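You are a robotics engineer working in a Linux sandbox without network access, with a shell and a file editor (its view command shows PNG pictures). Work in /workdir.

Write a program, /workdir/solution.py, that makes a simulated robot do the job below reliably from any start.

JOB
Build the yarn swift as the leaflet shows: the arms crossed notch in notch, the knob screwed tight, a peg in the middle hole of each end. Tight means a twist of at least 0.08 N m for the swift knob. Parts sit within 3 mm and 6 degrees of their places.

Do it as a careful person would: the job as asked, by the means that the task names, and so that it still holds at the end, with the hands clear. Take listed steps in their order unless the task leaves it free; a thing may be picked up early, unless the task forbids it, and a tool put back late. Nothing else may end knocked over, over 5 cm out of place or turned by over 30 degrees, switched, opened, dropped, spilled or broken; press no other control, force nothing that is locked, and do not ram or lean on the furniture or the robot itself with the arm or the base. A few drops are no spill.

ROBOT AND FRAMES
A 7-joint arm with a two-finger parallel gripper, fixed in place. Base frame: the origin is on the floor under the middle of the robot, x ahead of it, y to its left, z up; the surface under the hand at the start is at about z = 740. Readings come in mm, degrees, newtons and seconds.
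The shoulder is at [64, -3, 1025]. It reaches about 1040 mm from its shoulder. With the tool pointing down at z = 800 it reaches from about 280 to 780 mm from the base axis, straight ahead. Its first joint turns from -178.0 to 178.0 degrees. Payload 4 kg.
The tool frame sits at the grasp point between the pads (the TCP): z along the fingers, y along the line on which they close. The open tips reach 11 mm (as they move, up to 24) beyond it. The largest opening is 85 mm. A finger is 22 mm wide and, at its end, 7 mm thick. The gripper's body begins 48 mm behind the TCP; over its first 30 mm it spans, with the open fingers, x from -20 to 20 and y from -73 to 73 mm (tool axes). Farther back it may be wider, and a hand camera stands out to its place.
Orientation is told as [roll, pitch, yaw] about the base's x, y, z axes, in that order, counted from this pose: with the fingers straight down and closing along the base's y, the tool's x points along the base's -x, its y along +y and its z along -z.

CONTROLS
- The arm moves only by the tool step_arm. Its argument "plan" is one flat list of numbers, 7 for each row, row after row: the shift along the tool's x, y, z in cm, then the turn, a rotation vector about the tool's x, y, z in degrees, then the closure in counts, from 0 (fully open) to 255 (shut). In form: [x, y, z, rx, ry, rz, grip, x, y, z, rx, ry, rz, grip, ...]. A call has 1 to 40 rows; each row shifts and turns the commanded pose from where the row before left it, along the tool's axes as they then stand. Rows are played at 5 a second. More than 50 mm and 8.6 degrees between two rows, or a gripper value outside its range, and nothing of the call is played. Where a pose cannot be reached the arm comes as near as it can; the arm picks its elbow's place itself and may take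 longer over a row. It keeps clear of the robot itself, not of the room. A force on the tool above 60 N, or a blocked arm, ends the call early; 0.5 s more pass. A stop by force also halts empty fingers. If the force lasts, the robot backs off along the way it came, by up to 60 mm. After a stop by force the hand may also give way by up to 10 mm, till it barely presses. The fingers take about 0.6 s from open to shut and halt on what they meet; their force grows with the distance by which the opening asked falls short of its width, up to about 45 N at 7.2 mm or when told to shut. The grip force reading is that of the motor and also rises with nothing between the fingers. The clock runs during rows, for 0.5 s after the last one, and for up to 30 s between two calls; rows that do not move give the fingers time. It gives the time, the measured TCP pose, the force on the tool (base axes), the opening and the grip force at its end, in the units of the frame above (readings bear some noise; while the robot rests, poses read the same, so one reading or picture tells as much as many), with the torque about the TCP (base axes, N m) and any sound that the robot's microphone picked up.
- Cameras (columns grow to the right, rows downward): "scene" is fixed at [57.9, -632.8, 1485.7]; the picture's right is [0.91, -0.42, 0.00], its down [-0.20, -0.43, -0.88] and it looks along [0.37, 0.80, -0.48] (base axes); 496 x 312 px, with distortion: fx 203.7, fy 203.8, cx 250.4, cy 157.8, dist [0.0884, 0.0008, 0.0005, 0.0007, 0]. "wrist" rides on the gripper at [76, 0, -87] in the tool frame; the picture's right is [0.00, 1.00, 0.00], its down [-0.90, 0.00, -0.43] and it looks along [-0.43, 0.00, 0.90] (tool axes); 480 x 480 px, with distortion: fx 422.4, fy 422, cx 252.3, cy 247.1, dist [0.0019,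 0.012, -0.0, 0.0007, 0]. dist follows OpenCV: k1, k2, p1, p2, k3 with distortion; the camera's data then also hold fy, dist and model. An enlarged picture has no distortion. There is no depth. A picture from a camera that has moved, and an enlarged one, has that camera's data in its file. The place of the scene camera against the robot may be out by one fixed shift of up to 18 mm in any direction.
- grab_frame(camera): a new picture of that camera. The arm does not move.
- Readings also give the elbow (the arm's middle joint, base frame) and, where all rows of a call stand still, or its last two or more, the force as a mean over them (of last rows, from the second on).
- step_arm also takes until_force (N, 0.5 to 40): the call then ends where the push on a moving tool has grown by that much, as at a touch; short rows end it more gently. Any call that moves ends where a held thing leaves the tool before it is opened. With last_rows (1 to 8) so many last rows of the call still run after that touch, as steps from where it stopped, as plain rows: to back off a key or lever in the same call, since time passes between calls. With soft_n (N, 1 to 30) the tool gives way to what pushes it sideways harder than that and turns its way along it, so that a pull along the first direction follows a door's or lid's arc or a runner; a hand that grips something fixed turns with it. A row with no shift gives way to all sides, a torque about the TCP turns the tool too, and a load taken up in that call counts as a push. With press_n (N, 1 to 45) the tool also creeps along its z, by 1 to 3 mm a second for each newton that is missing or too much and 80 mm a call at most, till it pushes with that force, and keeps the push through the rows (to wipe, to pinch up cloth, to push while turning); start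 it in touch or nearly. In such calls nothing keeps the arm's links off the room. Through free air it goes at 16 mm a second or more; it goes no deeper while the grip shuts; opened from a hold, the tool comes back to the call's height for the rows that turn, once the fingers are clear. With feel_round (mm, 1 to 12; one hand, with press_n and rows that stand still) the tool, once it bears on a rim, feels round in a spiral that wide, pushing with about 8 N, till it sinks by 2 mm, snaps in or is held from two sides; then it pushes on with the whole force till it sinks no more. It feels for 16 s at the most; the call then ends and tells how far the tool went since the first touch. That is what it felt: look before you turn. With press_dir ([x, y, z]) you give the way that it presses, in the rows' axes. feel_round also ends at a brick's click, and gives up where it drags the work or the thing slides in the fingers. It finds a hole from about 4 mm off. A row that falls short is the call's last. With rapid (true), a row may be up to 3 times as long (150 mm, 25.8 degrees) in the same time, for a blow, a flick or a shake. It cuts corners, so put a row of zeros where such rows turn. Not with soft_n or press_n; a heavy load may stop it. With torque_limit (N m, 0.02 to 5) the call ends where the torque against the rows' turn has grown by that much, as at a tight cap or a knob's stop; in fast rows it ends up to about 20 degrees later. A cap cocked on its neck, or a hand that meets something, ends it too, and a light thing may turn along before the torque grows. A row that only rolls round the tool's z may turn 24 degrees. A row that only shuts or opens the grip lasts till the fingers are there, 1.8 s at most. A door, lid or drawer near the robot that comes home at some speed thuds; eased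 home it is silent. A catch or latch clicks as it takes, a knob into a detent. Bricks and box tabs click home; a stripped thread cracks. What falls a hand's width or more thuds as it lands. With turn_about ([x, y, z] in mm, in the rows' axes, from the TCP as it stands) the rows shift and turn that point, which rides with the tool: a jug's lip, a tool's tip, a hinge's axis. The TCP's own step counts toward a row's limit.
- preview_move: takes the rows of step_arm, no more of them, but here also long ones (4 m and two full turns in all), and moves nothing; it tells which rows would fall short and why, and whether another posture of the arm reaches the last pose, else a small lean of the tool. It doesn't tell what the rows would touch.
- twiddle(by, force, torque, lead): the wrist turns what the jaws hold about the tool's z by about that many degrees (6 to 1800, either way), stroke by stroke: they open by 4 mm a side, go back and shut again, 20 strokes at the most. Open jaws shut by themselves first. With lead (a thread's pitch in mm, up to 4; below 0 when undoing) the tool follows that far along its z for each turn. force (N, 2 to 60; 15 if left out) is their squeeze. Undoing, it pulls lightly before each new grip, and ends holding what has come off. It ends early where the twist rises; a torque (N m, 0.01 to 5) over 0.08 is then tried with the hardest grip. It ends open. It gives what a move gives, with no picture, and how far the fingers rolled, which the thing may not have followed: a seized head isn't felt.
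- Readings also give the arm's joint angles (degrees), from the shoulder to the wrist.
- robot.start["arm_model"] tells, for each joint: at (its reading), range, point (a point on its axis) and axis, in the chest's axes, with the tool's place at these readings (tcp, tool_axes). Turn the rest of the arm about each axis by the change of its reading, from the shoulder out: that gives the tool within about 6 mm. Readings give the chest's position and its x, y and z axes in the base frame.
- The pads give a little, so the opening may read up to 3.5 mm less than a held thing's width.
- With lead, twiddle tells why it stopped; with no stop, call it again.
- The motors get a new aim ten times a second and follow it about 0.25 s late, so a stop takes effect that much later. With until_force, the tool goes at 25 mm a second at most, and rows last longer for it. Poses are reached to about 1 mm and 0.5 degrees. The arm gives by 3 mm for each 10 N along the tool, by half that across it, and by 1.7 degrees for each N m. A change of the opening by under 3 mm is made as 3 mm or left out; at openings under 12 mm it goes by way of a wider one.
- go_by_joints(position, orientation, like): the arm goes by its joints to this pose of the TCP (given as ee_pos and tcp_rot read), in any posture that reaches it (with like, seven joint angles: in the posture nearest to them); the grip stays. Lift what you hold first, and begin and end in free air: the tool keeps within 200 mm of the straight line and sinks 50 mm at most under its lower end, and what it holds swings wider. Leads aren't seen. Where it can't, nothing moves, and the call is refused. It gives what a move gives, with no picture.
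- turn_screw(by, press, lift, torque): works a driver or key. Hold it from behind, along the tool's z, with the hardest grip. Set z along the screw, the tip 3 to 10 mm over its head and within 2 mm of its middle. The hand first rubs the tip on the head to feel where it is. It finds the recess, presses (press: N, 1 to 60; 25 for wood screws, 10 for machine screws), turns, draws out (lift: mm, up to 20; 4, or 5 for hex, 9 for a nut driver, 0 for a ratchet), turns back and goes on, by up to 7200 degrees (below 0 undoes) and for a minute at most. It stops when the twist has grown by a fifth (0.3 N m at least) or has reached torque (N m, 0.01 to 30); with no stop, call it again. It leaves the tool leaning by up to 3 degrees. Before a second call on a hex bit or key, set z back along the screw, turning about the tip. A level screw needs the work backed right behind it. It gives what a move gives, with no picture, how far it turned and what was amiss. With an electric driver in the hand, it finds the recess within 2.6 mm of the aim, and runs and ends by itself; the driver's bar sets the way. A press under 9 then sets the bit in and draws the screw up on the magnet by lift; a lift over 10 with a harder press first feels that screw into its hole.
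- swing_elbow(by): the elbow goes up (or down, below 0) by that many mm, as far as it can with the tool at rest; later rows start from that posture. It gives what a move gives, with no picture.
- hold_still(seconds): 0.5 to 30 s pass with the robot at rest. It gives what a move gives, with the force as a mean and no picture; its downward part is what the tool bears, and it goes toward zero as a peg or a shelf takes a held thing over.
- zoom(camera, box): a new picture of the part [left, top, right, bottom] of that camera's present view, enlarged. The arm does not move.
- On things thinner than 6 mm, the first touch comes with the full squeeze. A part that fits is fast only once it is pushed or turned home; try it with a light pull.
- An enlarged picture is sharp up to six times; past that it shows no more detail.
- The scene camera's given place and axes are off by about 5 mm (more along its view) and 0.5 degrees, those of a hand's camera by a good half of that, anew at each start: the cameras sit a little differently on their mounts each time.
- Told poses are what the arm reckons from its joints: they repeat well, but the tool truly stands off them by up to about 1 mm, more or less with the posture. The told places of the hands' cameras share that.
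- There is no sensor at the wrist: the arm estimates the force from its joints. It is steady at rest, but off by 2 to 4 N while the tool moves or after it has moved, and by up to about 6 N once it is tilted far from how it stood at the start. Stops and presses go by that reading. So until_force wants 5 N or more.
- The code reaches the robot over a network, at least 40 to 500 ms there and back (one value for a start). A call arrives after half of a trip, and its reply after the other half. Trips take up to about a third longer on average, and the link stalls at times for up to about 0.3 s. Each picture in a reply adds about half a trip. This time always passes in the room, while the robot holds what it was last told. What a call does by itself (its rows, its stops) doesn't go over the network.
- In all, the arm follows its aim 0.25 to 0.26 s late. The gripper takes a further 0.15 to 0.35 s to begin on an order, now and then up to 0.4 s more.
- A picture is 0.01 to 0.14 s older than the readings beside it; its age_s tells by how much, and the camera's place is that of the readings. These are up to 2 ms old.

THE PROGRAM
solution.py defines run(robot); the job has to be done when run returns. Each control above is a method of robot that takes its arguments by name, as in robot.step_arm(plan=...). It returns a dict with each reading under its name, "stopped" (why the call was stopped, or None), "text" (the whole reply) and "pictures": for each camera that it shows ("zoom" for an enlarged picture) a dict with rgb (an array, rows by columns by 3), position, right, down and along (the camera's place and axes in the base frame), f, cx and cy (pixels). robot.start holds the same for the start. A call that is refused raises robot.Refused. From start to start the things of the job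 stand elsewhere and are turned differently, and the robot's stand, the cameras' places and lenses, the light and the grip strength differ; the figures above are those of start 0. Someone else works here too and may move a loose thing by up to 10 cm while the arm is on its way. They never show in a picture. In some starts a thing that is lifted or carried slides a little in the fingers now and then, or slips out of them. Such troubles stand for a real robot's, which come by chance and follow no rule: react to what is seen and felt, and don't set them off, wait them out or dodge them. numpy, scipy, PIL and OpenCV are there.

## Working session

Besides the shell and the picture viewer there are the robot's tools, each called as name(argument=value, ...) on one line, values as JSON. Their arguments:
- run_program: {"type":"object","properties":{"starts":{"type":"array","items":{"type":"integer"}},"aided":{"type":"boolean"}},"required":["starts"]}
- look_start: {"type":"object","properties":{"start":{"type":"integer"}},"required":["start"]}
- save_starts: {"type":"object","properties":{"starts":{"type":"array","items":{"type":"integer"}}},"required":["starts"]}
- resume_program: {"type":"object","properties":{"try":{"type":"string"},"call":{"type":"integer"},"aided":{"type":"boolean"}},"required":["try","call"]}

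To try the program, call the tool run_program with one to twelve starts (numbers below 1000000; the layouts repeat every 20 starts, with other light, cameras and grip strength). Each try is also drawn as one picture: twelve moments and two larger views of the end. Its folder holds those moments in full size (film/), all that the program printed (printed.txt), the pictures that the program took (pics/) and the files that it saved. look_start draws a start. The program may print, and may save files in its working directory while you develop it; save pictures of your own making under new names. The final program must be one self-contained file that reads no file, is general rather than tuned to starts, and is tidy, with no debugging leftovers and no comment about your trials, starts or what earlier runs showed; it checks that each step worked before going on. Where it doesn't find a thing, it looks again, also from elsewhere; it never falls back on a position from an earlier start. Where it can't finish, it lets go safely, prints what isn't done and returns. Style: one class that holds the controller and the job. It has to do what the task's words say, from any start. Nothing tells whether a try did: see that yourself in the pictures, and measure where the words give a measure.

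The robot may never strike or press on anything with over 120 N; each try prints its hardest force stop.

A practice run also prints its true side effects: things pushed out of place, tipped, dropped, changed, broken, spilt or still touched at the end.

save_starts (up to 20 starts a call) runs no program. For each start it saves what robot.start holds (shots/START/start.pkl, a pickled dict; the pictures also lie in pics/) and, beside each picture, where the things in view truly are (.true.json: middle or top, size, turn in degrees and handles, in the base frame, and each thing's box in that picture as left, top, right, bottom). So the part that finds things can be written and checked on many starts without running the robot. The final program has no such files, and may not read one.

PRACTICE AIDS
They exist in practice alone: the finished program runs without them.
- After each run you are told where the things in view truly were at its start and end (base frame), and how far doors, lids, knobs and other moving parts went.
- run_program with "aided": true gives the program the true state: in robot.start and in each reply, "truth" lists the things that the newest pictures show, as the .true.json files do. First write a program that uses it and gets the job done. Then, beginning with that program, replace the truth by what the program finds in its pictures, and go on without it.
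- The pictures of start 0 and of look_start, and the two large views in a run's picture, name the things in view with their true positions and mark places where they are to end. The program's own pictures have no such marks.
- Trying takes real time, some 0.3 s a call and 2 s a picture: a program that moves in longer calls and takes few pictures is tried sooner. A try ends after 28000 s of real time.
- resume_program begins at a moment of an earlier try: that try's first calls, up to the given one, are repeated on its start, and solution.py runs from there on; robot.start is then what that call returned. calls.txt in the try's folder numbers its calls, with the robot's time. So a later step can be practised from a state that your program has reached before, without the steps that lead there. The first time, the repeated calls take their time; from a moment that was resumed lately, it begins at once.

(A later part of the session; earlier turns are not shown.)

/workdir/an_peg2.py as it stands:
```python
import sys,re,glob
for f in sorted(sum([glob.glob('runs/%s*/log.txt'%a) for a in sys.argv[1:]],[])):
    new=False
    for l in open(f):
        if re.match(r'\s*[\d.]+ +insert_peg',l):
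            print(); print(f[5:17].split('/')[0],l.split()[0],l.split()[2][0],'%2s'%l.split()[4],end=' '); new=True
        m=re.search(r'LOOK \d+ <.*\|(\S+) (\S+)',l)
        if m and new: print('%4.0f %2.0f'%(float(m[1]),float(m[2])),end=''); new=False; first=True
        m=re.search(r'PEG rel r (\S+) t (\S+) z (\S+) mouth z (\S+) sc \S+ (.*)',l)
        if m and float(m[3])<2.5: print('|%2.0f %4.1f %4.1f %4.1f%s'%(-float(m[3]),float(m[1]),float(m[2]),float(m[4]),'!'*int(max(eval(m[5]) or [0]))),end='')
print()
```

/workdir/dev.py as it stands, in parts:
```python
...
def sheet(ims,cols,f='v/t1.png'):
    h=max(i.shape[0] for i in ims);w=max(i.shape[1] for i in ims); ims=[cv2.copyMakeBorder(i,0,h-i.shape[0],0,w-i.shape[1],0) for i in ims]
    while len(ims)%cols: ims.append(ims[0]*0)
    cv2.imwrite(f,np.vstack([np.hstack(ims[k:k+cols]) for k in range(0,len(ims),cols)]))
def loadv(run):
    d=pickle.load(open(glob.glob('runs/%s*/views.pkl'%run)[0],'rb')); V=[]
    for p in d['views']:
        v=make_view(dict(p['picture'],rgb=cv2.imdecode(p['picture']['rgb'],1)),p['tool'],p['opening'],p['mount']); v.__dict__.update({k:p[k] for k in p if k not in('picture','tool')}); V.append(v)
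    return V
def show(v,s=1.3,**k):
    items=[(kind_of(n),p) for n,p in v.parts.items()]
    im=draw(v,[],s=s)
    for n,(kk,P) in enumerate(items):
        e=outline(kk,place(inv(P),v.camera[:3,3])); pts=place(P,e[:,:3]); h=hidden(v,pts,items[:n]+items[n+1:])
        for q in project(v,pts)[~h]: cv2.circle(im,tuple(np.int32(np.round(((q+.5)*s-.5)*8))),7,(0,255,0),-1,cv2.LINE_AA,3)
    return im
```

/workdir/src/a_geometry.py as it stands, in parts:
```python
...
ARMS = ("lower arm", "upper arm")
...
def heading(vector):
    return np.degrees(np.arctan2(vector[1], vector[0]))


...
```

run_program(starts=[3,8,1,4,9,10], aided=true)

```text
start 3: the program ran to its end; ended at 820 s after 438 calls; force stops 0; side effects: none; picture: runs/038_start3/film.png
truly, at the start (base frame, mm): swift arm middle [395.0, 339.0, 758.0], turned -45.0 degrees; swift arm middle [435.0, 379.0, 758.0], turned -45.0 degrees; swift peg middle [296.0, 586.0, 802.0], turned -45.0 degrees; swift peg middle [254.0, 629.0, 802.0], turned -45.0 degrees; swift peg middle [346.0, 636.0, 802.0], turned -45.0 degrees; swift peg middle [303.0, 678.0, 802.0], turned -45.0 degrees; swift knob middle [633.0, 314.0, 762.0], turned -101.0 degrees; yarn swift project board middle [491.0, 434.0, 752.0], turned -45.0 degrees; swift foot middle [515.0, 459.0, 785.0], turned -45.0 degrees
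truly, at the end (base frame, mm): swift arm middle [515.0, 460.0, 798.0], turned -45.0 degrees; swift arm middle [515.0, 460.0, 798.0], turned -137.0 degrees; swift peg middle [408.0, 566.0, 845.0], turned -85.0 degrees; swift peg middle [406.0, 357.0, 845.0], turned -169.0 degrees; swift peg middle [625.0, 563.0, 845.0], turned -79.0 degrees; swift peg middle [622.0, 355.0, 845.0], turned -77.0 degrees; swift knob middle [515.0, 459.0, 822.0], turned -39.0 degrees; yarn swift project board middle [491.0, 434.0, 752.0], turned -45.0 degrees; swift foot middle [515.0, 459.0, 785.0], turned -45.0 degrees
Trying again, as the lower arm is not where it was.
Trying again, as the knob did not come tight.
The swift is built.

start 8: the program ran to its end; ended at 726 s after 308 calls; force stops 0; side effects: none; picture: runs/038_start8/film.png
truly, at the start (base frame, mm): swift arm middle [360.0, 233.0, 758.0], turned -45.0 degrees; swift arm middle [400.0, 273.0, 758.0], turned -45.0 degrees; swift peg middle [261.0, 480.0, 802.0], turned -45.0 degrees; swift peg middle [218.0, 523.0, 802.0], turned -45.0 degrees; swift peg middle [310.0, 530.0, 802.0], turned -45.0 degrees; swift peg middle [268.0, 572.0, 802.0], turned -45.0 degrees; swift knob middle [661.0, 263.0, 762.0], turned 129.0 degrees; yarn swift project board middle [455.0, 328.0, 752.0], turned -45.0 degrees; swift foot middle [480.0, 353.0, 785.0], turned -45.0 degrees
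truly, at the end (base frame, mm): swift arm middle [480.0, 354.0, 798.0], turned -45.0 degrees; swift arm middle [480.0, 354.0, 798.0], turned 45.0 degrees; swift peg middle [586.0, 247.0, 845.0], turned -76.0 degrees; swift peg middle [375.0, 247.0, 845.0], turned 15.0 degrees; swift peg middle [586.0, 461.0, 845.0], turned -75.0 degrees; swift peg middle [374.0, 460.0, 845.0], turned -75.0 degrees; swift knob middle [480.0, 353.0, 822.0], turned 172.0 degrees; swift foot middle [480.0, 353.0, 785.0], turned -45.0 degrees; yarn swift project board middle [455.0, 328.0, 752.0], turned -45.0 degrees
The swift is built.

start 1: the program ran to its end; ended at 634 s after 306 calls; force stops 0; side effects: none; picture: runs/038_start1/film.png
truly, at the start (base frame, mm): swift arm middle [395.0, 197.0, 758.0], turned -45.0 degrees; swift arm middle [435.0, 238.0, 758.0], turned -45.0 degrees; swift peg middle [296.0, 445.0, 802.0], turned -45.0 degrees; swift peg middle [254.0, 487.0, 802.0], turned -45.0 degrees; swift peg middle [346.0, 494.0, 802.0], turned -45.0 degrees; swift peg middle [303.0, 537.0, 802.0], turned -45.0 degrees; swift knob middle [620.0, 90.0, 762.0], turned 150.0 degrees; yarn swift project board middle [491.0, 293.0, 752.0], turned -45.0 degrees; swift foot middle [515.0, 318.0, 785.0], turned -45.0 degrees
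truly, at the end (base frame, mm): swift arm middle [515.0, 318.0, 798.0], turned -45.0 degrees; swift arm middle [515.0, 318.0, 798.0], turned 46.0 degrees; swift peg middle [622.0, 212.0, 845.0], turned -76.0 degrees; swift peg middle [410.0, 211.0, 845.0], turned -166.0 degrees; swift peg middle [620.0, 425.0, 845.0], turned -76.0 degrees; swift peg middle [409.0, 424.0, 845.0], turned -59.0 degrees; swift knob middle [515.0, 318.0, 822.0], turned -159.0 degrees; swift foot middle [515.0, 318.0, 785.0], turned -45.0 degrees; yarn swift project board middle [491.0, 293.0, 752.0], turned -45.0 degrees; yarn swift leaflet middle [714.0, 533.0, 873.0], turned -43.0 degrees
The swift is built.

start 4: the program ran to its end; ended at 616 s after 326 calls; force stops 0; side effects: none; picture: runs/038_start4/film.png
truly, at the start (base frame, mm): swift arm middle [431.0, 162.0, 758.0], turned -45.0 degrees; swift arm middle [471.0, 202.0, 758.0], turned -45.0 degrees; swift peg middle [331.0, 410.0, 802.0], turned -45.0 degrees; swift peg middle [289.0, 452.0, 802.0], turned -45.0 degrees; swift peg middle [381.0, 459.0, 802.0], turned -45.0 degrees; swift peg middle [339.0, 501.0, 802.0], turned -45.0 degrees; swift knob middle [737.0, 205.0, 762.0], turned -4.0 degrees; yarn swift project board middle [526.0, 258.0, 752.0], turned -45.0 degrees; swift foot middle [551.0, 282.0, 785.0], turned -45.0 degrees
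truly, at the end (base frame, mm): swift arm middle [551.0, 283.0, 798.0], turned -45.0 degrees; swift arm middle [551.0, 283.0, 798.0], turned 45.0 degrees; swift peg middle [658.0, 177.0, 845.0], turned -151.0 degrees; swift peg middle [446.0, 176.0, 845.0], turned -149.0 degrees; swift peg middle [657.0, 390.0, 845.0], turned -75.0 degrees; swift peg middle [445.0, 388.0, 845.0], turned -59.0 degrees; swift knob middle [551.0, 283.0, 822.0], turned 26.0 degrees; swift foot middle [551.0, 283.0, 785.0], turned -45.0 degrees; yarn swift project board middle [526.0, 258.0, 752.0], turned -45.0 degrees
The swift is built.

start 9: the program ran to its end; ended at 715 s after 325 calls; force stops 0; side effects: none; picture: runs/038_start9/film.png
truly, at the start (base frame, mm): swift arm middle [431.0, 233.0, 758.0], turned -45.0 degrees; swift arm middle [471.0, 273.0, 758.0], turned -45.0 degrees; swift peg middle [331.0, 480.0, 802.0], turned -45.0 degrees; swift peg middle [289.0, 523.0, 802.0], turned -45.0 degrees; swift peg middle [381.0, 530.0, 802.0], turned -45.0 degrees; swift peg middle [338.0, 572.0, 802.0], turned -45.0 degrees; swift knob middle [754.0, 193.0, 762.0], turned -80.0 degrees; yarn swift project board middle [526.0, 328.0, 752.0], turned -45.0 degrees; swift foot middle [551.0, 353.0, 785.0], turned -45.0 degrees
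truly, at the end (base frame, mm): swift arm middle [551.0, 353.0, 798.0], turned -45.0 degrees; swift arm middle [551.0, 354.0, 798.0], turned 45.0 degrees; swift peg middle [657.0, 247.0, 845.0], turned -76.0 degrees; swift peg middle [445.0, 248.0, 845.0], turned 31.0 degrees; swift peg middle [657.0, 460.0, 845.0], turned -77.0 degrees; swift peg middle [445.0, 460.0, 845.0], turned -59.0 degrees; swift knob middle [551.0, 353.0, 822.0], turned -28.0 degrees; swift foot middle [551.0, 353.0, 785.0], turned -45.0 degrees; yarn swift project board middle [526.0, 328.0, 752.0], turned -45.0 degrees
The swift is built.

start 10: the program ran to its end; ended at 729 s after 388 calls; force stops 0; side effects: none; picture: runs/038_start10/film.png
truly, at the start (base frame, mm): swift arm middle [395.0, 127.0, 758.0], turned -45.0 degrees; swift arm middle [436.0, 167.0, 758.0], turned -45.0 degrees; swift peg middle [296.0, 374.0, 802.0], turned -45.0 degrees; swift peg middle [254.0, 416.0, 802.0], turned -45.0 degrees; swift peg middle [346.0, 424.0, 802.0], turned -45.0 degrees; swift peg middle [303.0, 466.0, 802.0], turned -45.0 degrees; swift knob middle [646.0, 65.0, 762.0], turned -87.0 degrees; swift foot middle [515.0, 247.0, 785.0], turned -45.0 degrees; yarn swift project board middle [491.0, 222.0, 752.0], turned -45.0 degrees
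truly, at the end (base frame, mm): swift arm middle [515.0, 247.0, 798.0], turned -46.0 degrees; swift arm middle [516.0, 247.0, 798.0], turned 45.0 degrees; swift peg middle [411.0, 354.0, 845.0], turned -163.0 degrees; swift peg middle [409.0, 142.0, 845.0], turned -75.0 degrees; swift peg middle [623.0, 353.0, 845.0], turned -167.0 degrees; swift peg middle [620.0, 140.0, 845.0], turned -60.0 degrees; swift knob middle [516.0, 247.0, 822.0], turned -28.0 degrees; swift foot middle [516.0, 247.0, 785.0], turned -45.0 degrees; yarn swift project board middle [491.0, 222.0, 752.0], turned -45.0 degrees; yarn swift leaflet middle [641.0, 518.0, 873.0], turned -36.0 degrees
Trying again, as the upper arm does not sit on the stud.
The swift is built.
```

```bash
cd /workdir && python an_peg2.py 038 | cut -c1-260
```

```text
038_start1 426.9 u -1 -135 15| 0 -0.1  0.3  0.9| 1 -0.1  0.3  0.9| 3 -0.5 -0.3  1.1| 6  0.2 -0.0  0.7| 8  0.1  0.2  1.0|11  0.1 -0.0  0.7|14 -0.3  0.2  0.6
038_start1 476.8 l -1 -135 15|-1  0.4 -0.1 -0.1| 1  0.4  0.1 -0.2| 2  0.3  0.1 -0.0| 4  0.3  0.0 -0.1| 7  0.3 -0.1 -0.1|11 -0.2  0.2 -0.2|13 -0.1 -0.1 -0.2
038_start1 527.8 l  1 -134 15|-0  0.4  0.3 -0.1| 0  0.2 -0.3  0.0| 3  0.2 -0.2 -0.0| 5  0.1  0.1  0.3| 7  0.0 -0.1 -0.0|10  0.1  0.0 -0.2|13  0.1 -0.2  0.2
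038_start1 578.2 u  1  136 15|-1 -0.1  0.0  0.2| 1 -0.3  0.5  0.4| 3  0.2 -0.1  0.4| 5  0.2 -0.2  0.3| 7 -0.2 -0.2  0.0|10  0.3  0.3  0.2|13 -0.0  0.1  0.5
038_start10 531.4 u -1  135 14|-1  0.3 -0.5  0.1| 1  0.5 -0.1  0.3| 3  0.4  0.1  0.3| 5 -0.1  0.2 -0.1| 7  0.0  0.2  0.2|10  0.2  0.1  0.1|13  0.4  0.7  0.3
038_start10 581.4 l  1 -135 15|-0  0.5  0.1 -0.1| 0  0.5  0.0 -0.0| 2 -0.3  0.6  0.0| 5 -0.2  0.3 -0.1| 7  0.3  0.9  0.0|10  0.3  0.5 -0.1|13  0.4 -0.3  0.2
038_start10 629.7 l -1 -135 15|-1  0.0  0.6 -0.2| 1  0.0  0.5 -0.4| 2 -0.1 -0.1 -0.3| 4  0.0 -0.1 -0.4| 7  0.2 -0.0 -0.0|10  0.3  0.3 -0.1|12 -0.2 -0.6 -0.4
038_start10 682.2 u  1  -45 15|-0 -0.2 -0.3  0.3| 2  0.3 -0.0  0.4| 3 -0.2  0.3  0.2| 5  0.0  0.3  0.6| 8 -0.1  0.2  0.3|11  0.0  0.2  0.4|14  0.3 -0.0  0.3
038_start3 618.0 u  1 -134 20|-1  0.2  0.3  0.6| 2  0.3  0.4  0.8| 3  0.3 -0.2  0.4| 5  0.1 -0.1  0.7| 8  0.0 -0.1  0.4|12  0.2 -0.2  0.8|14 -0.0  1.0  0.7
038_start3 660.5 l  1 -136 15|-1  0.5  0.1  0.1| 1  0.1 -1.1  0.2| 3  0.2  0.2 -0.2| 5  0.0 -0.3 -0.1| 7 -0.2 -1.1  0.3|10 -0.3 -0.6  0.3|11 -0.5 -0.3 -1.4!|11 -0.1 -0.2  3.6!|11 -0.2 -0.6  0.7|12 -0.3 -0.5 -0.6
038_start3 706.5 l -1 -131 15|-1  0.3 -0.3 -0.2| 1  0.3 -0.3 -0.2| 2 -0.2 -0.1 -0.1| 4 -0.2  0.0 -0.2| 7  0.3 -0.5 -0.3|10  0.3 -0.2 -0.3|13 -0.2  0.1 -0.4
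038_start3 756.4 u -1  138 15|-1  0.1  0.7 -0.1| 1  0.1  0.6  0.1| 2  0.1  0.2 -0.0| 4  0.0 -0.8  0.1| 7 -0.2 -0.7  0.1|11  0.2  0.6  0.1|14  0.1 -0.2  0.0
038_start4 442.7 u -1 -135 15|-0  0.1 -0.1  0.3| 1  0.3 -0.2 -0.1| 2  0.2 -0.2 -0.5| 4 -0.1 -0.1 -0.0| 8 -0.1 -0.1 -0.0|10  0.1 -0.3  0.2|13  0.2 -0.2 -0.2
038_start4 483.8 l -1 -135 15|-0  0.1 -0.4 -0.2| 1  0.0  0.1 -0.2| 2  0.1  0.1 -0.0| 4  0.2  0.1 -0.3| 8 -0.3  0.1 -0.0|10  0.1 -0.6 -0.2|13  0.1 -0.3 -0.2
038_start4 529.3 l  1 -135 15|-1  0.0 -0.6 -0.0| 0  0.1 -0.6 -0.0| 2 -0.4  0.2 -0.0| 4  0.2  0.6 -0.1| 7  0.2  0.2 -0.1|10 -0.4 -0.0 -0.0|13 -0.3 -0.0 -0.1
038_start4 569.0 u  1  135 14|-1 -0.4 -0.1  0.2| 1 -0.4 -0.1  0.2| 2  0.4  0.0  0.2| 5  0.3 -0.1  0.3| 8 -0.4  0.0  0.4|11  0.1 -0.3  0.1|14  0.1 -0.1  0.3
038_start8 471.9 u -1 -134 15|-0  0.4 -0.1  0.9| 2  0.5 -0.2  1.0| 3  0.3 -0.0  0.6| 6  0.2 -0.2  1.4| 8  0.2 -0.1  1.2|12  0.1 -0.1  1.1|14  0.1  0.0  1.2
038_start8 535.7 l -1 -134 15|-1 -0.3  0.2 -0.0| 1  0.3 -0.4 -0.0| 3  0.2 -0.2 -0.1| 5  0.2 -0.1  0.1| 7  0.3  0.3 -0.1|10  0.3 -0.2 -0.1|13  0.3  0.1  0.0
038_start8 599.4 l  1 -134 15|-1 -0.3 -0.3  0.2| 1  0.5  0.2  0.1| 3  0.4  0.3 -0.1| 4  0.3  0.3 -0.0| 8  0.3  0.3  0.0|10  0.2  0.2  0.0|13 -0.1 -1.0 -0.0
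038_start8 659.5 u  1  -44 15|-1 -0.0 -0.1  0.1| 1 -0.2 -0.0  0.1| 3 -0.1 -0.1  1.2| 5  0.1  0.1  0.2| 8  0.1  0.2  0.1|11  0.2 -0.3  0.2|13 -0.0 -0.0  0.2
038_start9 483.0 u -1 -135 15|-0  0.6  0.2  0.7| 2 -0.2  0.3  0.8| 3 -0.1  0.2  0.6| 5  0.1  0.1  0.6| 8 -0.4  0.1  0.8|11  0.0 -0.2  0.7|13  0.2  0.3  0.5
038_start9 536.8 l -1 -135 15|-1  0.2 -0.5 -0.4| 1  0.2 -0.3 -0.6| 2  0.2 -0.3 -0.5| 4  0.3 -0.2 -0.4| 7  0.2 -0.3 -0.2|10  0.1 -0.5 -0.6|13  0.2 -0.2 -0.3
038_start9 596.1 l  1 -135 15|-1 -0.1 -0.6 -0.2| 1 -0.1 -0.6 -0.5| 3  0.3  0.5 -0.2| 4  0.3  0.3 -0.2| 7  0.2  0.5 -0.4|11 -0.1  0.5 -0.3|13 -0.1  0.4 -0.3
038_start9 653.4 u  1  -45 15|-1  0.3  0.5  0.0| 1  0.2  0.6 -0.2| 2 -0.0 -0.1 -0.1| 5 -0.1  0.0 -0.3| 7 -0.3  0.2 -0.1|11  0.3  0.1  0.0|13 -0.3 -0.1 -0.3
```

```bash
cd /workdir && grep -n "!!\|STOP" runs/038_start3/log.txt | cut -c1-200 | head -30; echo; grep -n "!!\|STOP" runs/038_start10/log.txt | cut -c1-200 | head -30
```

```text
161: 165.5    STOP stopped in row 14: the force on the tool changed by as much as was asked None [538.4, 435.6, 840.1] [-1.2, -1.6, 0.6] 
162: 167.1    STOP stopped in row 5: the force on the tool changed by as much as was asked None [538.1, 435.5, 839.9] [-0.4, -1.1, -0.6] 
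172: 180.5    STOP stopped in row 14: the force on the tool changed by as much as was asked None [538.0, 436.8, 840.3] [0.6, -1.4, -0.5] 
173: 182.1    STOP stopped in row 5: the force on the tool changed by as much as was asked None [537.8, 436.7, 839.3] [0.0, -1.4, -2.5] 
216: 222.7    STOP stopped in row 12: the force on the tool changed by as much as was asked None [494.2, 436.2, 837.9] [-1.4, -2.4, 0.2] 
217: 224.2    STOP stopped in row 5: the force on the tool changed by as much as was asked None [494.3, 436.5, 838.0] [-1.3, -1.2, -0.2] 
285: 281.1   !! start_thread RuntimeError('the lower arm is not where it was') 
358: 354.7     STOP stopped in row 8: the force on the tool changed by as much as was asked None [516.0, 459.7, 846.3] [-0.7, -1.0, 0.6] 
370: 489.6   !! tighten RuntimeError('the knob did not come tight') 
411: 582.1    STOP the twist at the wrist rose to the torque asked for None [515.8, 459.0, 834.3] [0.7, -1.4, -0.1] 88.0

192: 187.4    STOP stopped in row 4: the force on the tool changed by as much as was asked None [493.2, 224.7, 823.6] [0.0, 0.3, -1.4] 
193: 188.8    STOP stopped in row 4: the force on the tool changed by as much as was asked None [493.1, 224.5, 823.3] [-0.2, -0.4, -1.8] 
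200: 192.8  !! fit_arm RuntimeError('the upper arm does not sit on the stud') 
365: 513.7    STOP the twist at the wrist rose to the torque asked for None [515.3, 246.9, 834.3] [-0.1, 0.8, -0.8] 192.0
```

```bash
cd /workdir && sed -n '150,235p' runs/038_start3/log.txt | grep -v "check_hold\|rough" | cut -c1-185
```

```text
 148.8    LOOK 28 <418.3 315.7 806.5|-45.5 -0.1 0.1> 
 148.8      in hand [32.19  0.12 23.1 ] [ -0.05   0.08 -57.3 ] sc 0.86 w 25.9 err [-0.1 -0.3  0.3] tilt 0 yaw -45.0
 152.4   LOOK 29 <504.9 404.4 872.9|-45.5 -0.1 0.0> 
 152.4     in hand [32.11  0.12 23.31] [ -0.01   0.14 -57.3 ] sc 0.85 w 25.9 err [0.5 0.4 0.5] tilt 0 yaw -45.0
 152.4   refit foot . . 3
 152.4     = True sc 0.87 n 145 [515.72 459.01 749.06] ax [-0.  -0.  57.3] h -0.0 err [0.7 0.  0.1] tilt 0 yaw -45.0
 154.9   settle <538.2 436.0 855.4|-45.4 -0.0 0.1> .
 162.2     = None [ 0.04 -0.64 -0.18  0.19  0.1  -0.05] F [0.3, -0.8, -2.2]
 162.2   feel_to <538.2 436.0 833.4|-45.4 -0.0 0.1> 1.5 6
 165.5    STOP stopped in row 14: the force on the tool changed by as much as was asked None [538.4, 435.6, 840.1] [-1.2, -1.6, 0.6] 
 167.1    STOP stopped in row 5: the force on the tool changed by as much as was asked None [538.1, 435.5, 839.9] [-0.4, -1.1, -0.6] 
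 167.1     = False [-0.06 -0.54  6.52  0.12  0.03  0.25] F [-0.4, -1.1, -0.6]
 171.4   LOOK 30 <570.4 467.7 873.1|-45.7 -0.4 0.1> 
 171.4     in hand [32.09  0.24 22.92] [ -0.71   0.09 -57.3 ] sc 0.82 w 25.9 err [ 0.3 -0.3 -0. ] tilt 0 yaw -45.0
 171.4   refit foot . . 3
 171.4     = True sc 0.87 n 151 [515.62 459.61 749.06] ax [ 0.   0.  57.3] h -0.0 err [0.6 0.6 0.1] tilt 0 yaw -45.0
 173.9   settle <537.9 436.9 855.4|-45.1 -0.7 0.1> .
 177.1     = None [ 0.34  0.03  0.23 -0.27  0.    0.03] F [0.5, -0.3, -1.9]
 177.1   feel_to <537.9 436.9 833.4|-45.1 -0.7 0.1> 1.5 6
 180.5    STOP stopped in row 14: the force on the tool changed by as much as was asked None [538.0, 436.8, 840.3] [0.6, -1.4, -0.5] 
 182.1    STOP stopped in row 5: the force on the tool changed by as much as was asked None [537.8, 436.7, 839.3] [0.0, -1.4, -2.5] 
 183.7     = True [-0.16  0.13  0.23 -0.2  -0.21 -0.16] F [0.5, -0.7, 0.0]
 183.7   feel_to <537.9 436.9 821.7|-45.1 -0.7 0.1> 1.5 6
 186.0     = True [ 0.14 -0.27  0.13 -0.2  -0.21 -0.16] F [0.2, 1.2, -0.5]
 186.0   release
 190.0    LOOK 31 <538.3 436.8 892.2|-45.3 -1.0 0.1> 
 190.0     = .
 190.0   refit lower arm . . 3 .
 190.0     = True sc 0.90 n 106 [515.84 459.5  798.95] ax [ 0.08 -0.09 57.3 ] h 134.4 err [-0.2  0.5  1. ] tilt 0 yaw -45.0
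 190.0   refit lower arm . . 2
 190.0     = True sc 0.91 n 94 [516.26 459.03 798.06] ax [-0.   0.  57.3] h 134.4 err [0.3 0.  0.1] tilt 0 yaw -45.0
 190.0  fit_arm upper arm
 190.0   take upper arm .
 190.0    grasp upper arm .
 190.0     plan upper arm .
 190.0       = .
 192.9     LOOK 32 <457.2 355.7 845.4|-45.4 -0.3 0.1> 
 192.9     refit upper arm . . 4
 192.9       = True sc 0.97 n 93 [435.57 379.07 758.1 ] ax [  0.01  -0.01 -57.3 ] h 134.5 err [0.6 0.1 0.1] tilt 180 yaw -45.0
 192.9     feel_to <458.0 356.3 781.1|-45.5 -0.0 -0.0>
 196.5       = True [-0.31 -0.56  0.49 -0.13 -0.27  0.16] F [1.2, -1.2, 0.8]
 196.5     LOOK 33 <457.7 355.7 781.6|-45.3 -0.3 0.1> 
 196.5     refit upper arm . . 4
 196.5       = True sc 0.98 n 47 [435.63 379.5  758.11] ax [  0.01  -0.01 -57.3 ] h 134.6 err [0.6 0.5 0.1] tilt 180 yaw -45.0
 196.5     settle <458.1 356.7 775.1|-45.4 -0.0 0.0> .
 198.7       = None [-0.01 -0.24 -0.12  0.23  0.08  0.07] F [0.4, -1.5, 0.9]
 200.6      = True
 200.6   lift
 200.6    feel_to <458.1 356.6 800.1|-45.3 0.1 0.0>
 202.6      = True [-0.01  0.56  0.23  0.14  0.05  0.04] F [0.1, -0.5, -2.5]
 202.6    LOOK 34 <458.1 357.2 800.3|-45.3 0.2 0.1> 
 202.6      in hand [32.04  0.16 17.28] [-0.31 -0.08 57.3 ] sc 0.92 w 25.9 err [-0.3  0.1  0.1] tilt 180 yaw -45.0
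 209.9   LOOK 35 <525.3 404.6 867.4|-135.5 0.1 0.1> 
 209.9     in hand [32.13  0.22 17.36] [-0.13 -0.08 57.3 ] sc 0.73 w 25.9 err [ 0.4 -0.   0.1] tilt 180 yaw -135.0
 209.9   refit foot . . 3
 209.9     = True sc 0.79 n 59 [516.03 458.97 749.06] ax [ 0.   0.  57.3] h -0.0 err [ 1.  -0.   0.1] tilt 0 yaw -45.0
 209.9   refit lower arm . . 3
 209.9     = True sc 0.80 n 55 [516.62 458.78 798.06] ax [-0.   0.  57.3] h 134.4 err [ 0.6 -0.2  0.1] tilt 0 yaw -45.0
 212.3   settle <493.5 436.4 849.3|-135.5 0.1 0.1> .
 219.7     = None [ 0.69 -0.2  -0.15 -0.03  0.01 -0.03] F [0.4, -0.6, -0.8]
 219.7   feel_to <493.5 436.4 827.3|-135.5 0.1 0.1> 1.5 6
 222.7    STOP stopped in row 12: the force on the tool changed by as much as was asked None [494.2, 436.2, 837.9] [-1.4, -2.4, 0.2] 
 224.2    STOP stopped in row 5: the force on the tool changed by as much as was asked None [494.3, 436.5, 838.0] [-1.3, -1.2, -0.2] 
 224.2     = False [ 0.79  0.1  10.65  0.18 -0.35 -0.23] F [-1.3, -1.2, -0.2]
 228.3   LOOK 36 <461.4 468.2 867.2|-135.3 -0.2 0.1> 
 228.3     in hand [32.12  0.32 17.34] [ 0.03 -0.07 57.3 ] sc 0.82 w 25.9 err [ 0.4 -0.5 -0.3] tilt 180 yaw -135.0
 228.3   refit foot . . 3
 228.3     = True sc 0.84 n 53 [515.44 458.4  749.06] ax [ 0.   0.  57.3] h -0.0 err [ 0.4 -0.6  0.1] tilt 0 yaw -45.0
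 228.3   refit lower arm . . 3
 228.3     = True sc 0.87 n 53 [516.05 458.41 798.06] ax [-0.   0.  57.3] h 134.4 err [ 0.  -0.6  0.1] tilt 0 yaw -45.0
 230.9   settle <493.0 436.1 849.4|-135.3 -0.0 0.1> .
 234.0     = None [ 0.23 -0.09  0.48 -0.14  0.1   0.04] F [0.4, -0.2, -0.8]
 234.0   feel_to <493.0 436.1 827.4|-135.3 -0.0 0.1> 1.5 6
 237.8     = True [-0.17 -0.19 -0.22 -0.14  0.1   0.04] F [-0.2, -0.9, -0.4]
 237.8   feel_to <493.0 436.1 815.7|-135.3 -0.0 0.1> 1.5 6
 240.2     = True [-0.47  0.11 -0.22 -0.14  0.1   0.04] F [0.1, -0.2, -0.7]
 240.2   release
 244.3    LOOK 37 <491.9 436.3 885.0|-135.2 0.1 0.0> 
 244.3     = .
 244.3   refit upper arm . . 3 .
```

```bash
cd /workdir && sed -n '236,418p' runs/038_start3/log.txt | grep -v "check_hold\|rough\|refit [a-z ]*\. \. \|plan\|= \.$" | cut -c1-175
```

```text
 244.3     = True sc 0.31 n 75 [516.1  459.08 798.61] ax [ -0.    -0.11 -57.3 ] h 44.5 err [1.1 0.1 0.6] tilt 180 yaw -135.0
 244.3     = True sc 0.82 n 75 [515.7  458.59 798.06] ax [ -0.   -0.  -57.3] h 44.4 err [ 0.7 -0.4  0.1] tilt 180 yaw -135.0
 244.3  fit_knob
 244.3   take knob .
 244.3    grasp knob .
 244.3      = False
 244.3    park knob
 244.3     grasp knob .
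 244.3       = False
 244.3      = False
 244.3    uncover knob
 244.3     turn_cross 20
 248.3      feel_to <455.0 399.1 815.1|-135.6 0.0 0.0>
 251.9        = True [ 0.51  0.   -0.76  0.    0.   -0.22] F [-1.2, 0.6, 0.9]
 261.5      LOOK 38 <480.2 381.5 885.5|-114.4 0.1 0.1> 
 261.5       = True
 261.5    grasp knob .
 266.0     LOOK 39 <633.0 314.3 843.9|-149.6 -0.2 -0.1> 
 266.0       = True sc 0.79 n 67 [633.78 313.7  749.04] ax [ 0.  -0.  57.3] h 0.0 err [ 0.8 -0.3  0. ] tilt 0 yaw -101.0
 266.0     feel_to <633.8 313.7 781.0|-150.0 -0.0 -0.0>
 269.5       = True [-0.69 -0.69 -0.18  0.2   0.23  0.1 ] F [0.6, -0.8, 1.1]
 269.5     LOOK 40 <633.1 313.0 780.8|-149.9 -0.1 -0.3> 
 269.5       = True sc 0.81 n 67 [633.57 314.17 748.91] ax [ 0.01 -0.01 57.3 ] h 0.0 err [ 0.6  0.2 -0.1] tilt 0 yaw -101.0
 269.5     settle <633.6 314.2 774.8|-150.0 -0.0 -0.0> .
 273.0       = None [ 0.03  0.13  0.25 -0.14 -0.2   0.1 ] F [0.4, -1.5, 0.7]
 274.9      = True
 274.9   lift
 274.9    feel_to <633.6 314.2 799.9|-150.0 0.0 0.1>
 276.9      = True [0.12 0.08 0.05 0.18 0.03 0.06] F [0.4, -0.3, -0.6]
 276.9    LOOK 41 <633.7 314.3 800.0|-149.9 0.1 -0.1> 
 276.9      in hand [-0.54  0.15 25.1 ] [ -0.13  -0.15 -57.3 ] sc 0.85 w 30.0 err [ 0.3 -0.1 -0.1] tilt 0 yaw -101.0
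 276.9   start_thread
 281.1    LOOK 42 <504.3 415.4 870.6|-105.1 0.1 0.0> 
 281.1      in hand [-0.46  0.17 25.07] [ -0.48  -0.14 -57.3 ] sc 0.80 w 30.0 err [ 0.3 -0.2  0.5] tilt 0 yaw -57.0
 281.1      = True sc 0.85 n 51 [515.85 458.85 749.06] ax [ 0.   0.  57.3] h -0.0 err [ 0.8 -0.1  0.1] tilt 0 yaw -45.0
 281.1      = False sc 0.12 n 16 [516.01 458.62 798.06] ax [-0.   0.  57.3] h 154.4 err [ 0.  -0.4  0.1] tilt 0 yaw -28.0
 281.1   !! start_thread RuntimeError('the lower arm is not where it was') 
 281.1  let_go
 281.1   put_down
 285.1    LOOK 43 <570.9 303.1 808.9|-134.9 -0.4 -0.2> 
 285.1      in hand [-0.64  0.12 25.39] [ -0.54  -0.16 -57.3 ] sc 0.89 w 30.0 err [ 0.3 -0.5 -0.5] tilt 0 yaw -86.0
 285.1    feel_to <571.8 303.1 777.7|-134.9 -0.5 -0.2> 3 6
 288.2      = True [-0.51  0.51 -0.84  0.13 -0.07 -0.  ] F [0.2, -1.9, 0.3]
 288.2    settle <571.8 303.1 774.7|-134.9 -0.5 -0.2>
 290.6      = None [ 0.19  0.51 -0.44 -0.22  0.28 -0.  ] F [0.2, 0.2, -0.4]
 290.6    release 30
 295.9     LOOK 44 <572.5 302.8 844.5|-134.9 -0.3 -0.2> 
 295.9      = True sc 0.84 n 66 [571.54 302.56 748.14] ax [ 2.07  0.47 57.26] h 15.0 err [ 1.  -0.3 -0.9] tilt 0 yaw -86.0
 295.9      = True sc 0.84 n 67 [571.7  302.41 749.06] ax [-0.  -0.  57.3] h 15.0 err [ 0.7 -0.6  0.1] tilt 0 yaw -86.0
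 296.9   unwind
 302.7  look_round
 305.9   LOOK 45 <381.6 555.4 1050.1|-120.3 24.9 0.0> 
 308.8   LOOK 46 <495.8 438.9 1050.9|-134.8 25.0 0.0> 
 311.8   LOOK 47 <610.8 324.3 1051.6|-149.5 24.9 -0.1> 
 311.8     = True sc 0.65 n 163 [515.23 459.42 749.06] ax [ 0.   0.  57.3] h -0.0 err [0.2 0.4 0.1] tilt 0 yaw -45.0
 311.8   find knob
 315.4    LOOK 48 <547.9 289.5 1101.1|-149.5 24.9 -0.1> 
 315.4    confirm knob .
 318.6     LOOK 49 <546.1 289.5 972.9|-149.5 24.9 -0.1> 110
 322.0     LOOK 50 <513.9 202.9 941.1|-119.1 49.8 0.1> 110
 322.0       = True sc 0.93 n 120 [571.   302.77 749.06] ax [-0.   0.  57.3] h 15.1 err [ 0.  -0.2  0.1] tilt 0 yaw -86.0
 322.0      = True sc 0.93 n 120 [571.   302.77 749.06] ax [-0.   0.  57.3] h 15.1 err [ 0.  -0.2  0.1] tilt 0 yaw -86.0
 322.0  fit_knob
 322.0   take knob .
 322.0    grasp knob .
 327.5     LOOK 51 <571.4 303.0 845.4|-150.0 0.1 0.4> 
 327.5       = True sc 0.93 n 67 [571.71 302.84 748.96] ax [ 0.01 -0.   57.3 ] h 15.1 err [ 0.7 -0.2 -0. ] tilt 0 yaw -86.0
 327.5     feel_to <571.7 302.8 780.9|-150.0 -0.0 -0.0>
 331.1       = True [-0.12  0.16  0.5   0.09  0.04 -0.  ] F [1.2, 0.0, 1.3]
 331.1     LOOK 52 <571.6 303.0 781.4|-150.0 0.0 -0.1> 
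 331.1       = True sc 0.90 n 68 [571.57 303.01 748.85] ax [ 0.02  0.   57.3 ] h 15.1 err [ 0.6  0.  -0.1] tilt 0 yaw -86.0
 331.1     settle <571.6 303.0 774.8|-150.0 -0.0 -0.0> .
 334.6       = None [ 0.12  0.19  0.31  0.09  0.03 -0.  ] F [-1.2, -0.2, -0.6]
 336.3      = True
 336.3   lift
 336.3    feel_to <571.6 303.1 799.9|-150.0 -0.0 -0.0>
 338.3      = True [-0.63 -0.79  0.29 -0.24 -0.27 -0.  ] F [-0.5, -0.9, -0.1]
 338.3    LOOK 53 <571.0 302.3 800.2|-150.0 0.1 0.3> 
 338.3      in hand [-0.68  0.08 26.75] [  0.5    0.32 -57.3 ] sc 0.88 w 29.5 err [-0.4 -0.2  0.5] tilt 0 yaw -86.0
 338.3   start_thread
 342.5    LOOK 54 <503.6 416.0 873.4|-104.8 0.2 0.2> 
 342.5      in hand [-0.71  0.07 26.82] [  0.52   0.35 -57.3 ] sc 0.86 w 29.5 err [-0.3 -0.6 -0.4] tilt 0 yaw -41.0
 342.5      = True sc 0.79 n 51 [515.72 459.09 749.06] ax [ 0.   0.  57.3] h -0.0 err [0.7 0.1 0.1] tilt 0 yaw -45.0
 342.5      = True sc 0.95 n 16 [515.39 459.2  798.06] ax [-0.   0.  57.3] h 151.7 err [-0.6  0.2  0.1] tilt 0 yaw -28.0
 342.5      = True sc 0.78 n 40 [516.4  459.1  798.06] ax [ -0.   -0.  -57.3] h 63.8 err [0.4 0.1 0.1] tilt 180 yaw -116.0
 345.1    settle <515.8 459.8 849.9|-104.8 0.0 0.0> .
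 352.4      = None [ 0.16  0.1   0.32  0.    0.   -0.05] F [0.2, -1.0, -0.1]
 352.4    feel_to <515.8 459.8 843.9|-104.8 0.0 0.0> 1 6
 354.7     STOP stopped in row 8: the force on the tool changed by as much as was asked None [516.0, 459.7, 846.3] [-0.7, -1.0, 0.6] 
 356.1      = True [ 0.06  0.    0.42  0.    0.   -0.05] F [-0.6, -0.1, 0.6]
 369.1     = True
 369.1   tighten
 428.9    LOOK 55 <515.7 459.1 835.8|95.2 -0.2 0.2> 
 428.9      = True sc 0.69 n 70 [515.24 460.7  810.6 ] ax [-0.2  -0.54 57.3 ] h -99.5 err [-0.8  1.6 -2.4] tilt 0 yaw 42.0
 428.9    settle <515.2 460.7 836.6|95.2 0.0 0.0>
 431.5      = None [ 0.16 -0.1   0.1  -0.19 -0.12 -0.  ] F [1.6, 1.0, 0.6]
 487.9    LOOK 56 <515.4 459.3 835.6|-169.4 0.1 0.5> 
 487.9      = False sc 0.44 n 70 [515.24 460.7  810.6 ] ax [-0.2  -0.54 57.3 ] h -99.5 err [-0.8  1.6 -0.4] tilt 0 yaw 134.0
 489.6   !! tighten RuntimeError('the knob did not come tight') 
 489.6  let_go
 490.4   unwind
 496.4  look_round
 499.6   LOOK 57 <381.5 555.4 1050.6|-120.2 24.9 0.2> 
 502.5   LOOK 58 <495.5 438.4 1051.4|-134.7 24.9 -0.3> 
 505.4   LOOK 59 <610.5 323.3 1050.6|-149.8 24.8 -0.1> 
 505.4     = True sc 0.65 n 74 [515.25 460.98 749.06] ax [ 0.   0.  57.3] h -0.0 err [-0.7  2.   0.1] tilt 0 yaw -45.0
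 505.4   find knob
 509.6    LOOK 60 <495.1 441.2 1101.0|-134.8 25.1 -0.1> 
 509.6    confirm knob .
 512.2     LOOK 61 <494.8 439.1 1034.1|-134.8 25.1 -0.1> 110
 515.5     LOOK 62 <485.5 348.0 1001.9|-104.6 49.9 0.1> 110
 515.5      = True sc 0.92 n 132 [515.7  459.08 809.96] ax [-0.46 -0.91 57.29] h -99.3 err [-0.4 -0.1 -1. ] tilt 0 yaw 134.0
 515.5  fit_knob
 515.5   take knob .
 515.5    grasp knob .
 521.0     LOOK 63 <514.9 460.4 905.5|-135.1 -0.1 0.0> 
 521.0       = True sc 0.76 n 66 [516.   459.   809.94] ax [ 0.01 -0.01 57.3 ] h 0.0 err [-0.  -0.  -1.1] tilt 0 yaw 134.0
 521.0     feel_to <516.0 459.0 841.9|-135.0 -0.0 -0.0>
 524.6       = True [-0.3   0.8  -0.17 -0.15  0.13 -0.1 ] F [1.8, -1.3, 0.4]
 524.6     LOOK 64 <515.7 459.8 841.7|-135.1 -0.2 0.0> 
 524.6       = True sc 0.86 n 66 [515.6  458.83 809.88] ax [ 0.01 -0.   57.3 ] h -0.0 err [-0.4 -0.2 -1.1] tilt 0 yaw 134.0
 524.6     settle <515.6 458.8 835.8|-135.0 -0.0 -0.0> .
 528.1       = None [-0.2  -0.03 -0.02 -0.07  0.06 -0.1 ] F [0.4, 0.2, 0.6]
 529.8      = True
 529.8   tighten
 564.4    LOOK 65 <515.0 459.8 835.6|167.5 0.1 0.2> 
 564.4      = True sc 0.85 n 66 [515.49 458.8  808.84] ax [ 0.   0.  57.3] h -0.0 err [-0.5 -0.2 -0.2] tilt 0 yaw 77.0
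 564.4    settle <515.5 458.8 834.8|167.5 0.0 0.0>
 565.6      = None [-0.19 -0.3  -0.14 -0.22 -0.05  0.  ] F [-0.2, -1.1, 1.5]
 582.1    STOP the twist at the wrist rose to the torque asked for None [515.8, 459.0, 834.3] [0.7, -1.4, -0.1] 88.0
 582.1    LOOK 66 <515.8 459.0 834.3|106.7 0.1 0.0> 
 582.1      = True sc 0.84 n 66 [515.58 458.85 808.54] ax [ 0.01  0.   57.3 ] h -0.0 err [ 0.6 -0.1 -0.5] tilt 0 yaw -39.0
 583.8  turn_cross -17.206930919090553
 590.6   feel_to <478.4 384.7 815.1|-116.2 0.0 0.0>
 594.4     = True [-0.13 -0.2  -0.26  0.09 -0.04  0.18] F [0.8, -1.3, 0.9]
 602.9   LOOK 67 <457.0 399.9 885.0|-134.6 -0.3 -0.2> 
```

```bash
cd /workdir && cat > t6.py <<'E'
from dev import *
V=loadv('038_start3')
sheet([show(V[i],1.2) for i in (55,56,65,58)],4)
for i in (55,56,57,65,66): print(i,[(t['name'][6:],t['centre'],t['yaw'],t['tilt']) for t in V[i].truth if t['name'] in('swift arm','swift knob','swift foot')], V[i].parts['knob'][:3,3], [round(heading(V[i].parts[a][:3,0]),1) for a in ARMS])
E
python t6.py; sed -n '186,260p' runs/038_start10/log.txt | grep -v "check_hold\|rough.* 1 \|refit [a-z ]*\. \. \|plan\|= \.$" | cut -c1-175
```

```text
55 [('arm', [516.0, 459.0, 798.0], -28.0, 0), ('arm', [516.0, 459.0, 798.0], -116.0, 180), ('knob', [516.0, 459.0, 826.0], 42.0, 0), ('foot', [516.0, 459.0, 785.0], -45.0, 0)] [515.21 460.9  811.08] [np.float64(151.7), np.float64(63.8)]
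56 [('arm', [516.0, 459.0, 798.0], -28.0, 0), ('arm', [516.0, 459.0, 798.0], -116.0, 180), ('knob', [516.0, 459.0, 824.0], 134.0, 0), ('foot', [516.0, 459.0, 785.0], -45.0, 0)] [515.24 460.7  810.6 ] [np.float64(151.7), np.float64(63.8)]
57 [('arm', [516.0, 459.0, 798.0], -28.0, 0), ('arm', [516.0, 459.0, 798.0], -116.0, 180), ('knob', [516.0, 459.0, 824.0], 134.0, 0), ('foot', [516.0, 459.0, 785.0], -45.0, 0)] [515.24 460.7  810.6 ] [np.float64(151.7), np.float64(63.8)]
65 [('arm', [516.0, 459.0, 798.0], -28.0, 0), ('arm', [516.0, 459.0, 798.0], -116.0, 180), ('knob', [516.0, 459.0, 822.0], 77.0, 0), ('foot', [516.0, 459.0, 785.0], -45.0, 0)] [515.6  458.83 809.88] [np.float64(151.8), np.float64(63.8)]
66 [('arm', [516.0, 459.0, 798.0], -28.0, 0), ('arm', [516.0, 459.0, 798.0], -116.0, 180), ('knob', [515.0, 459.0, 822.0], -39.0, 0), ('foot', [515.0, 459.0, 785.0], -45.0, 0)] [515.49 458.8  808.84] [np.float64(151.8), np.float64(63.8)]
 176.5     = True sc 0.82 n 53 [515.28 246.91 797.1 ] ax [ 0.  -0.  57.3] h 135.0 err [ 0.3 -0.1 -0.9] tilt 0 yaw -45.0
 179.0   settle <492.7 224.4 848.4|-134.9 0.2 0.3> .
 182.1     = None [ 0.21 -0.02 -0.07 -0.23  0.02  0.15] F [0.2, -0.1, -1.2]
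 182.1   feel_to <492.7 224.4 826.4|-134.9 0.2 0.3> 1.5 6
 185.9     = True [ 0.61  0.08 -0.57 -0.23  0.02  0.15] F [0.3, -0.5, -2.4]
 185.9   feel_to <492.7 224.4 814.7|-134.9 0.2 0.3> 1.5 6
 187.4    STOP stopped in row 4: the force on the tool changed by as much as was asked None [493.2, 224.7, 823.6] [0.0, 0.3, -1.4] 
 188.8    STOP stopped in row 4: the force on the tool changed by as much as was asked None [493.1, 224.5, 823.3] [-0.2, -0.4, -1.8] 
 188.8     = False [ 0.41  0.08  8.63 -0.16 -0.05 -0.35] F [-0.2, -0.4, -1.8]
 188.8   release
 192.8    LOOK 31 <492.6 224.3 893.4|-135.3 0.1 0.4> 
 192.8     = True sc 0.89 n 79 [515.95 247.88 806.19] ax [  0.36  -0.11 -57.3 ] h -135.3 err [-0.1  0.9  0.2] tilt 174 yaw 45.0
 192.8  !! fit_arm RuntimeError('the upper arm does not sit on the stud') 
 192.8  let_go
 193.8   unwind
 198.4  look_round
 201.2   LOOK 32 <375.3 341.3 1047.4|-132.4 25.0 0.0> 
 204.1   LOOK 33 <489.3 229.8 1048.1|-151.6 24.7 0.2> 
 207.0   LOOK 34 <606.8 117.9 1047.8|-167.5 25.0 0.0> 
 207.0     = True sc 0.82 n 133 [515.35 246.96 748.1 ] ax [-0.  -0.  57.3] h -0.0 err [ 0.3 -0.  -0.9] tilt 0 yaw -45.0
 207.0   find upper arm
 210.6    LOOK 35 <489.8 231.4 1098.2|-151.5 25.2 0.1> 
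 210.6    confirm upper arm .
 219.6     LOOK 36 <490.2 230.0 1015.1|-151.5 25.0 0.1> 
 223.7     LOOK 37 <456.7 145.9 982.4|-121.9 49.9 0.3> 
 223.7     rough upper arm 2 0.92 [515.98 246.94 805.25] ax [  4.27  -4.51 -56.96] h -135.3
 223.7     rough upper arm 2 0.91 0.91 0.33 0.28 [515.98 246.94 805.26] ax [  4.28  -4.52 -56.96] h -135.3
 223.7      = True sc 0.91 n 240 [515.98 246.94 805.25] ax [  4.27  -4.51 -56.96] h -135.3 err [-0.  -0.1 -0.7] tilt 174 yaw 45.0
 223.7  fit_arm upper arm
 223.7   take upper arm .
 223.7    grasp upper arm .
 229.6     LOOK 38 <491.8 225.6 892.0|-135.2 -0.4 6.2> 
 229.6       = True sc 0.88 n 77 [516.41 247.24 805.28] ax [  4.26  -4.51 -56.96] h -135.3 err [ 0.4  0.2 -0.7] tilt 174 yaw 45.0
 229.6     feel_to <492.4 226.1 828.5|-135.3 -0.1 6.2>
 233.4       = True [ 0.11  0.42 -0.75 -0.17  0.2   0.12] F [0.1, -0.2, -0.8]
 233.4     LOOK 39 <492.5 226.5 827.8|-135.2 -0.4 6.2> 
 233.4       = True sc 0.77 n 38 [516.18 247.15 805.22] ax [  4.28  -4.5  -56.96] h -135.3 err [ 0.2  0.1 -0.8] tilt 174 yaw 45.0
 233.4     settle <492.2 226.0 822.5|-135.3 -0.1 6.2> .
 236.9       = None [-0.16 -0.08  0.12  0.03  0.14  0.12] F [-0.9, 0.6, -1.3]
 238.1      = True
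 238.1   lift
 238.1    feel_to <492.1 226.0 847.5|-135.3 -0.2 6.2>
 240.1      = True [0.01 0.05 0.27 0.02 0.08 0.07] F [-0.1, -0.9, -2.4]
 240.1    LOOK 40 <492.1 226.0 847.8|-135.2 -0.2 6.1> 
 240.1      in hand [31.57  0.09 17.77] [ 0.05 -0.01 57.3 ] sc 0.80 w 25.9 err [-0.2 -0.2 -1. ] tilt 174 yaw 45.0
 242.5   LOOK 41 <461.0 257.3 866.7|-135.2 0.1 -0.1> 
 242.5     in hand [31.41  0.08 18.07] [-0.07 -0.03 57.3 ] sc 0.83 w 25.9 err [ 0.3  0.4 -1.3] tilt 180 yaw 45.0
 242.5     = True sc 0.87 n 59 [515.58 246.88 748.1 ] ax [ 0.  -0.  57.3] h -0.0 err [ 0.6 -0.1 -0.9] tilt 0 yaw -45.0
 242.5     = True sc 0.85 n 55 [515.03 247.23 797.1 ] ax [ 0.  -0.  57.3] h 134.9 err [ 0.   0.2 -0.9] tilt 0 yaw -45.0
 245.0   settle <492.7 225.1 849.1|-135.0 0.1 0.0> .
 249.7     = None [ 0.05  0.14  0.07 -0.03 -0.07 -0.03] F [-0.5, 0.0, -3.8]
 249.7   feel_to <492.7 225.1 827.1|-135.0 0.1 0.0> 1.5 6
 253.5     = True [ 0.15 -0.26 -0.83  0.04  0.   -0.03] F [-0.7, 0.1, -2.5]
 253.5   feel_to <492.7 225.1 815.4|-135.0 0.1 0.0> 1.5 6
 255.9     = True [ 0.25 -0.46  0.27 -0.03 -0.07 -0.03] F [-0.7, 0.3, -0.7]
 255.9   release
 260.1    LOOK 42 <492.1 224.6 885.9|-135.0 0.1 0.1> 
```

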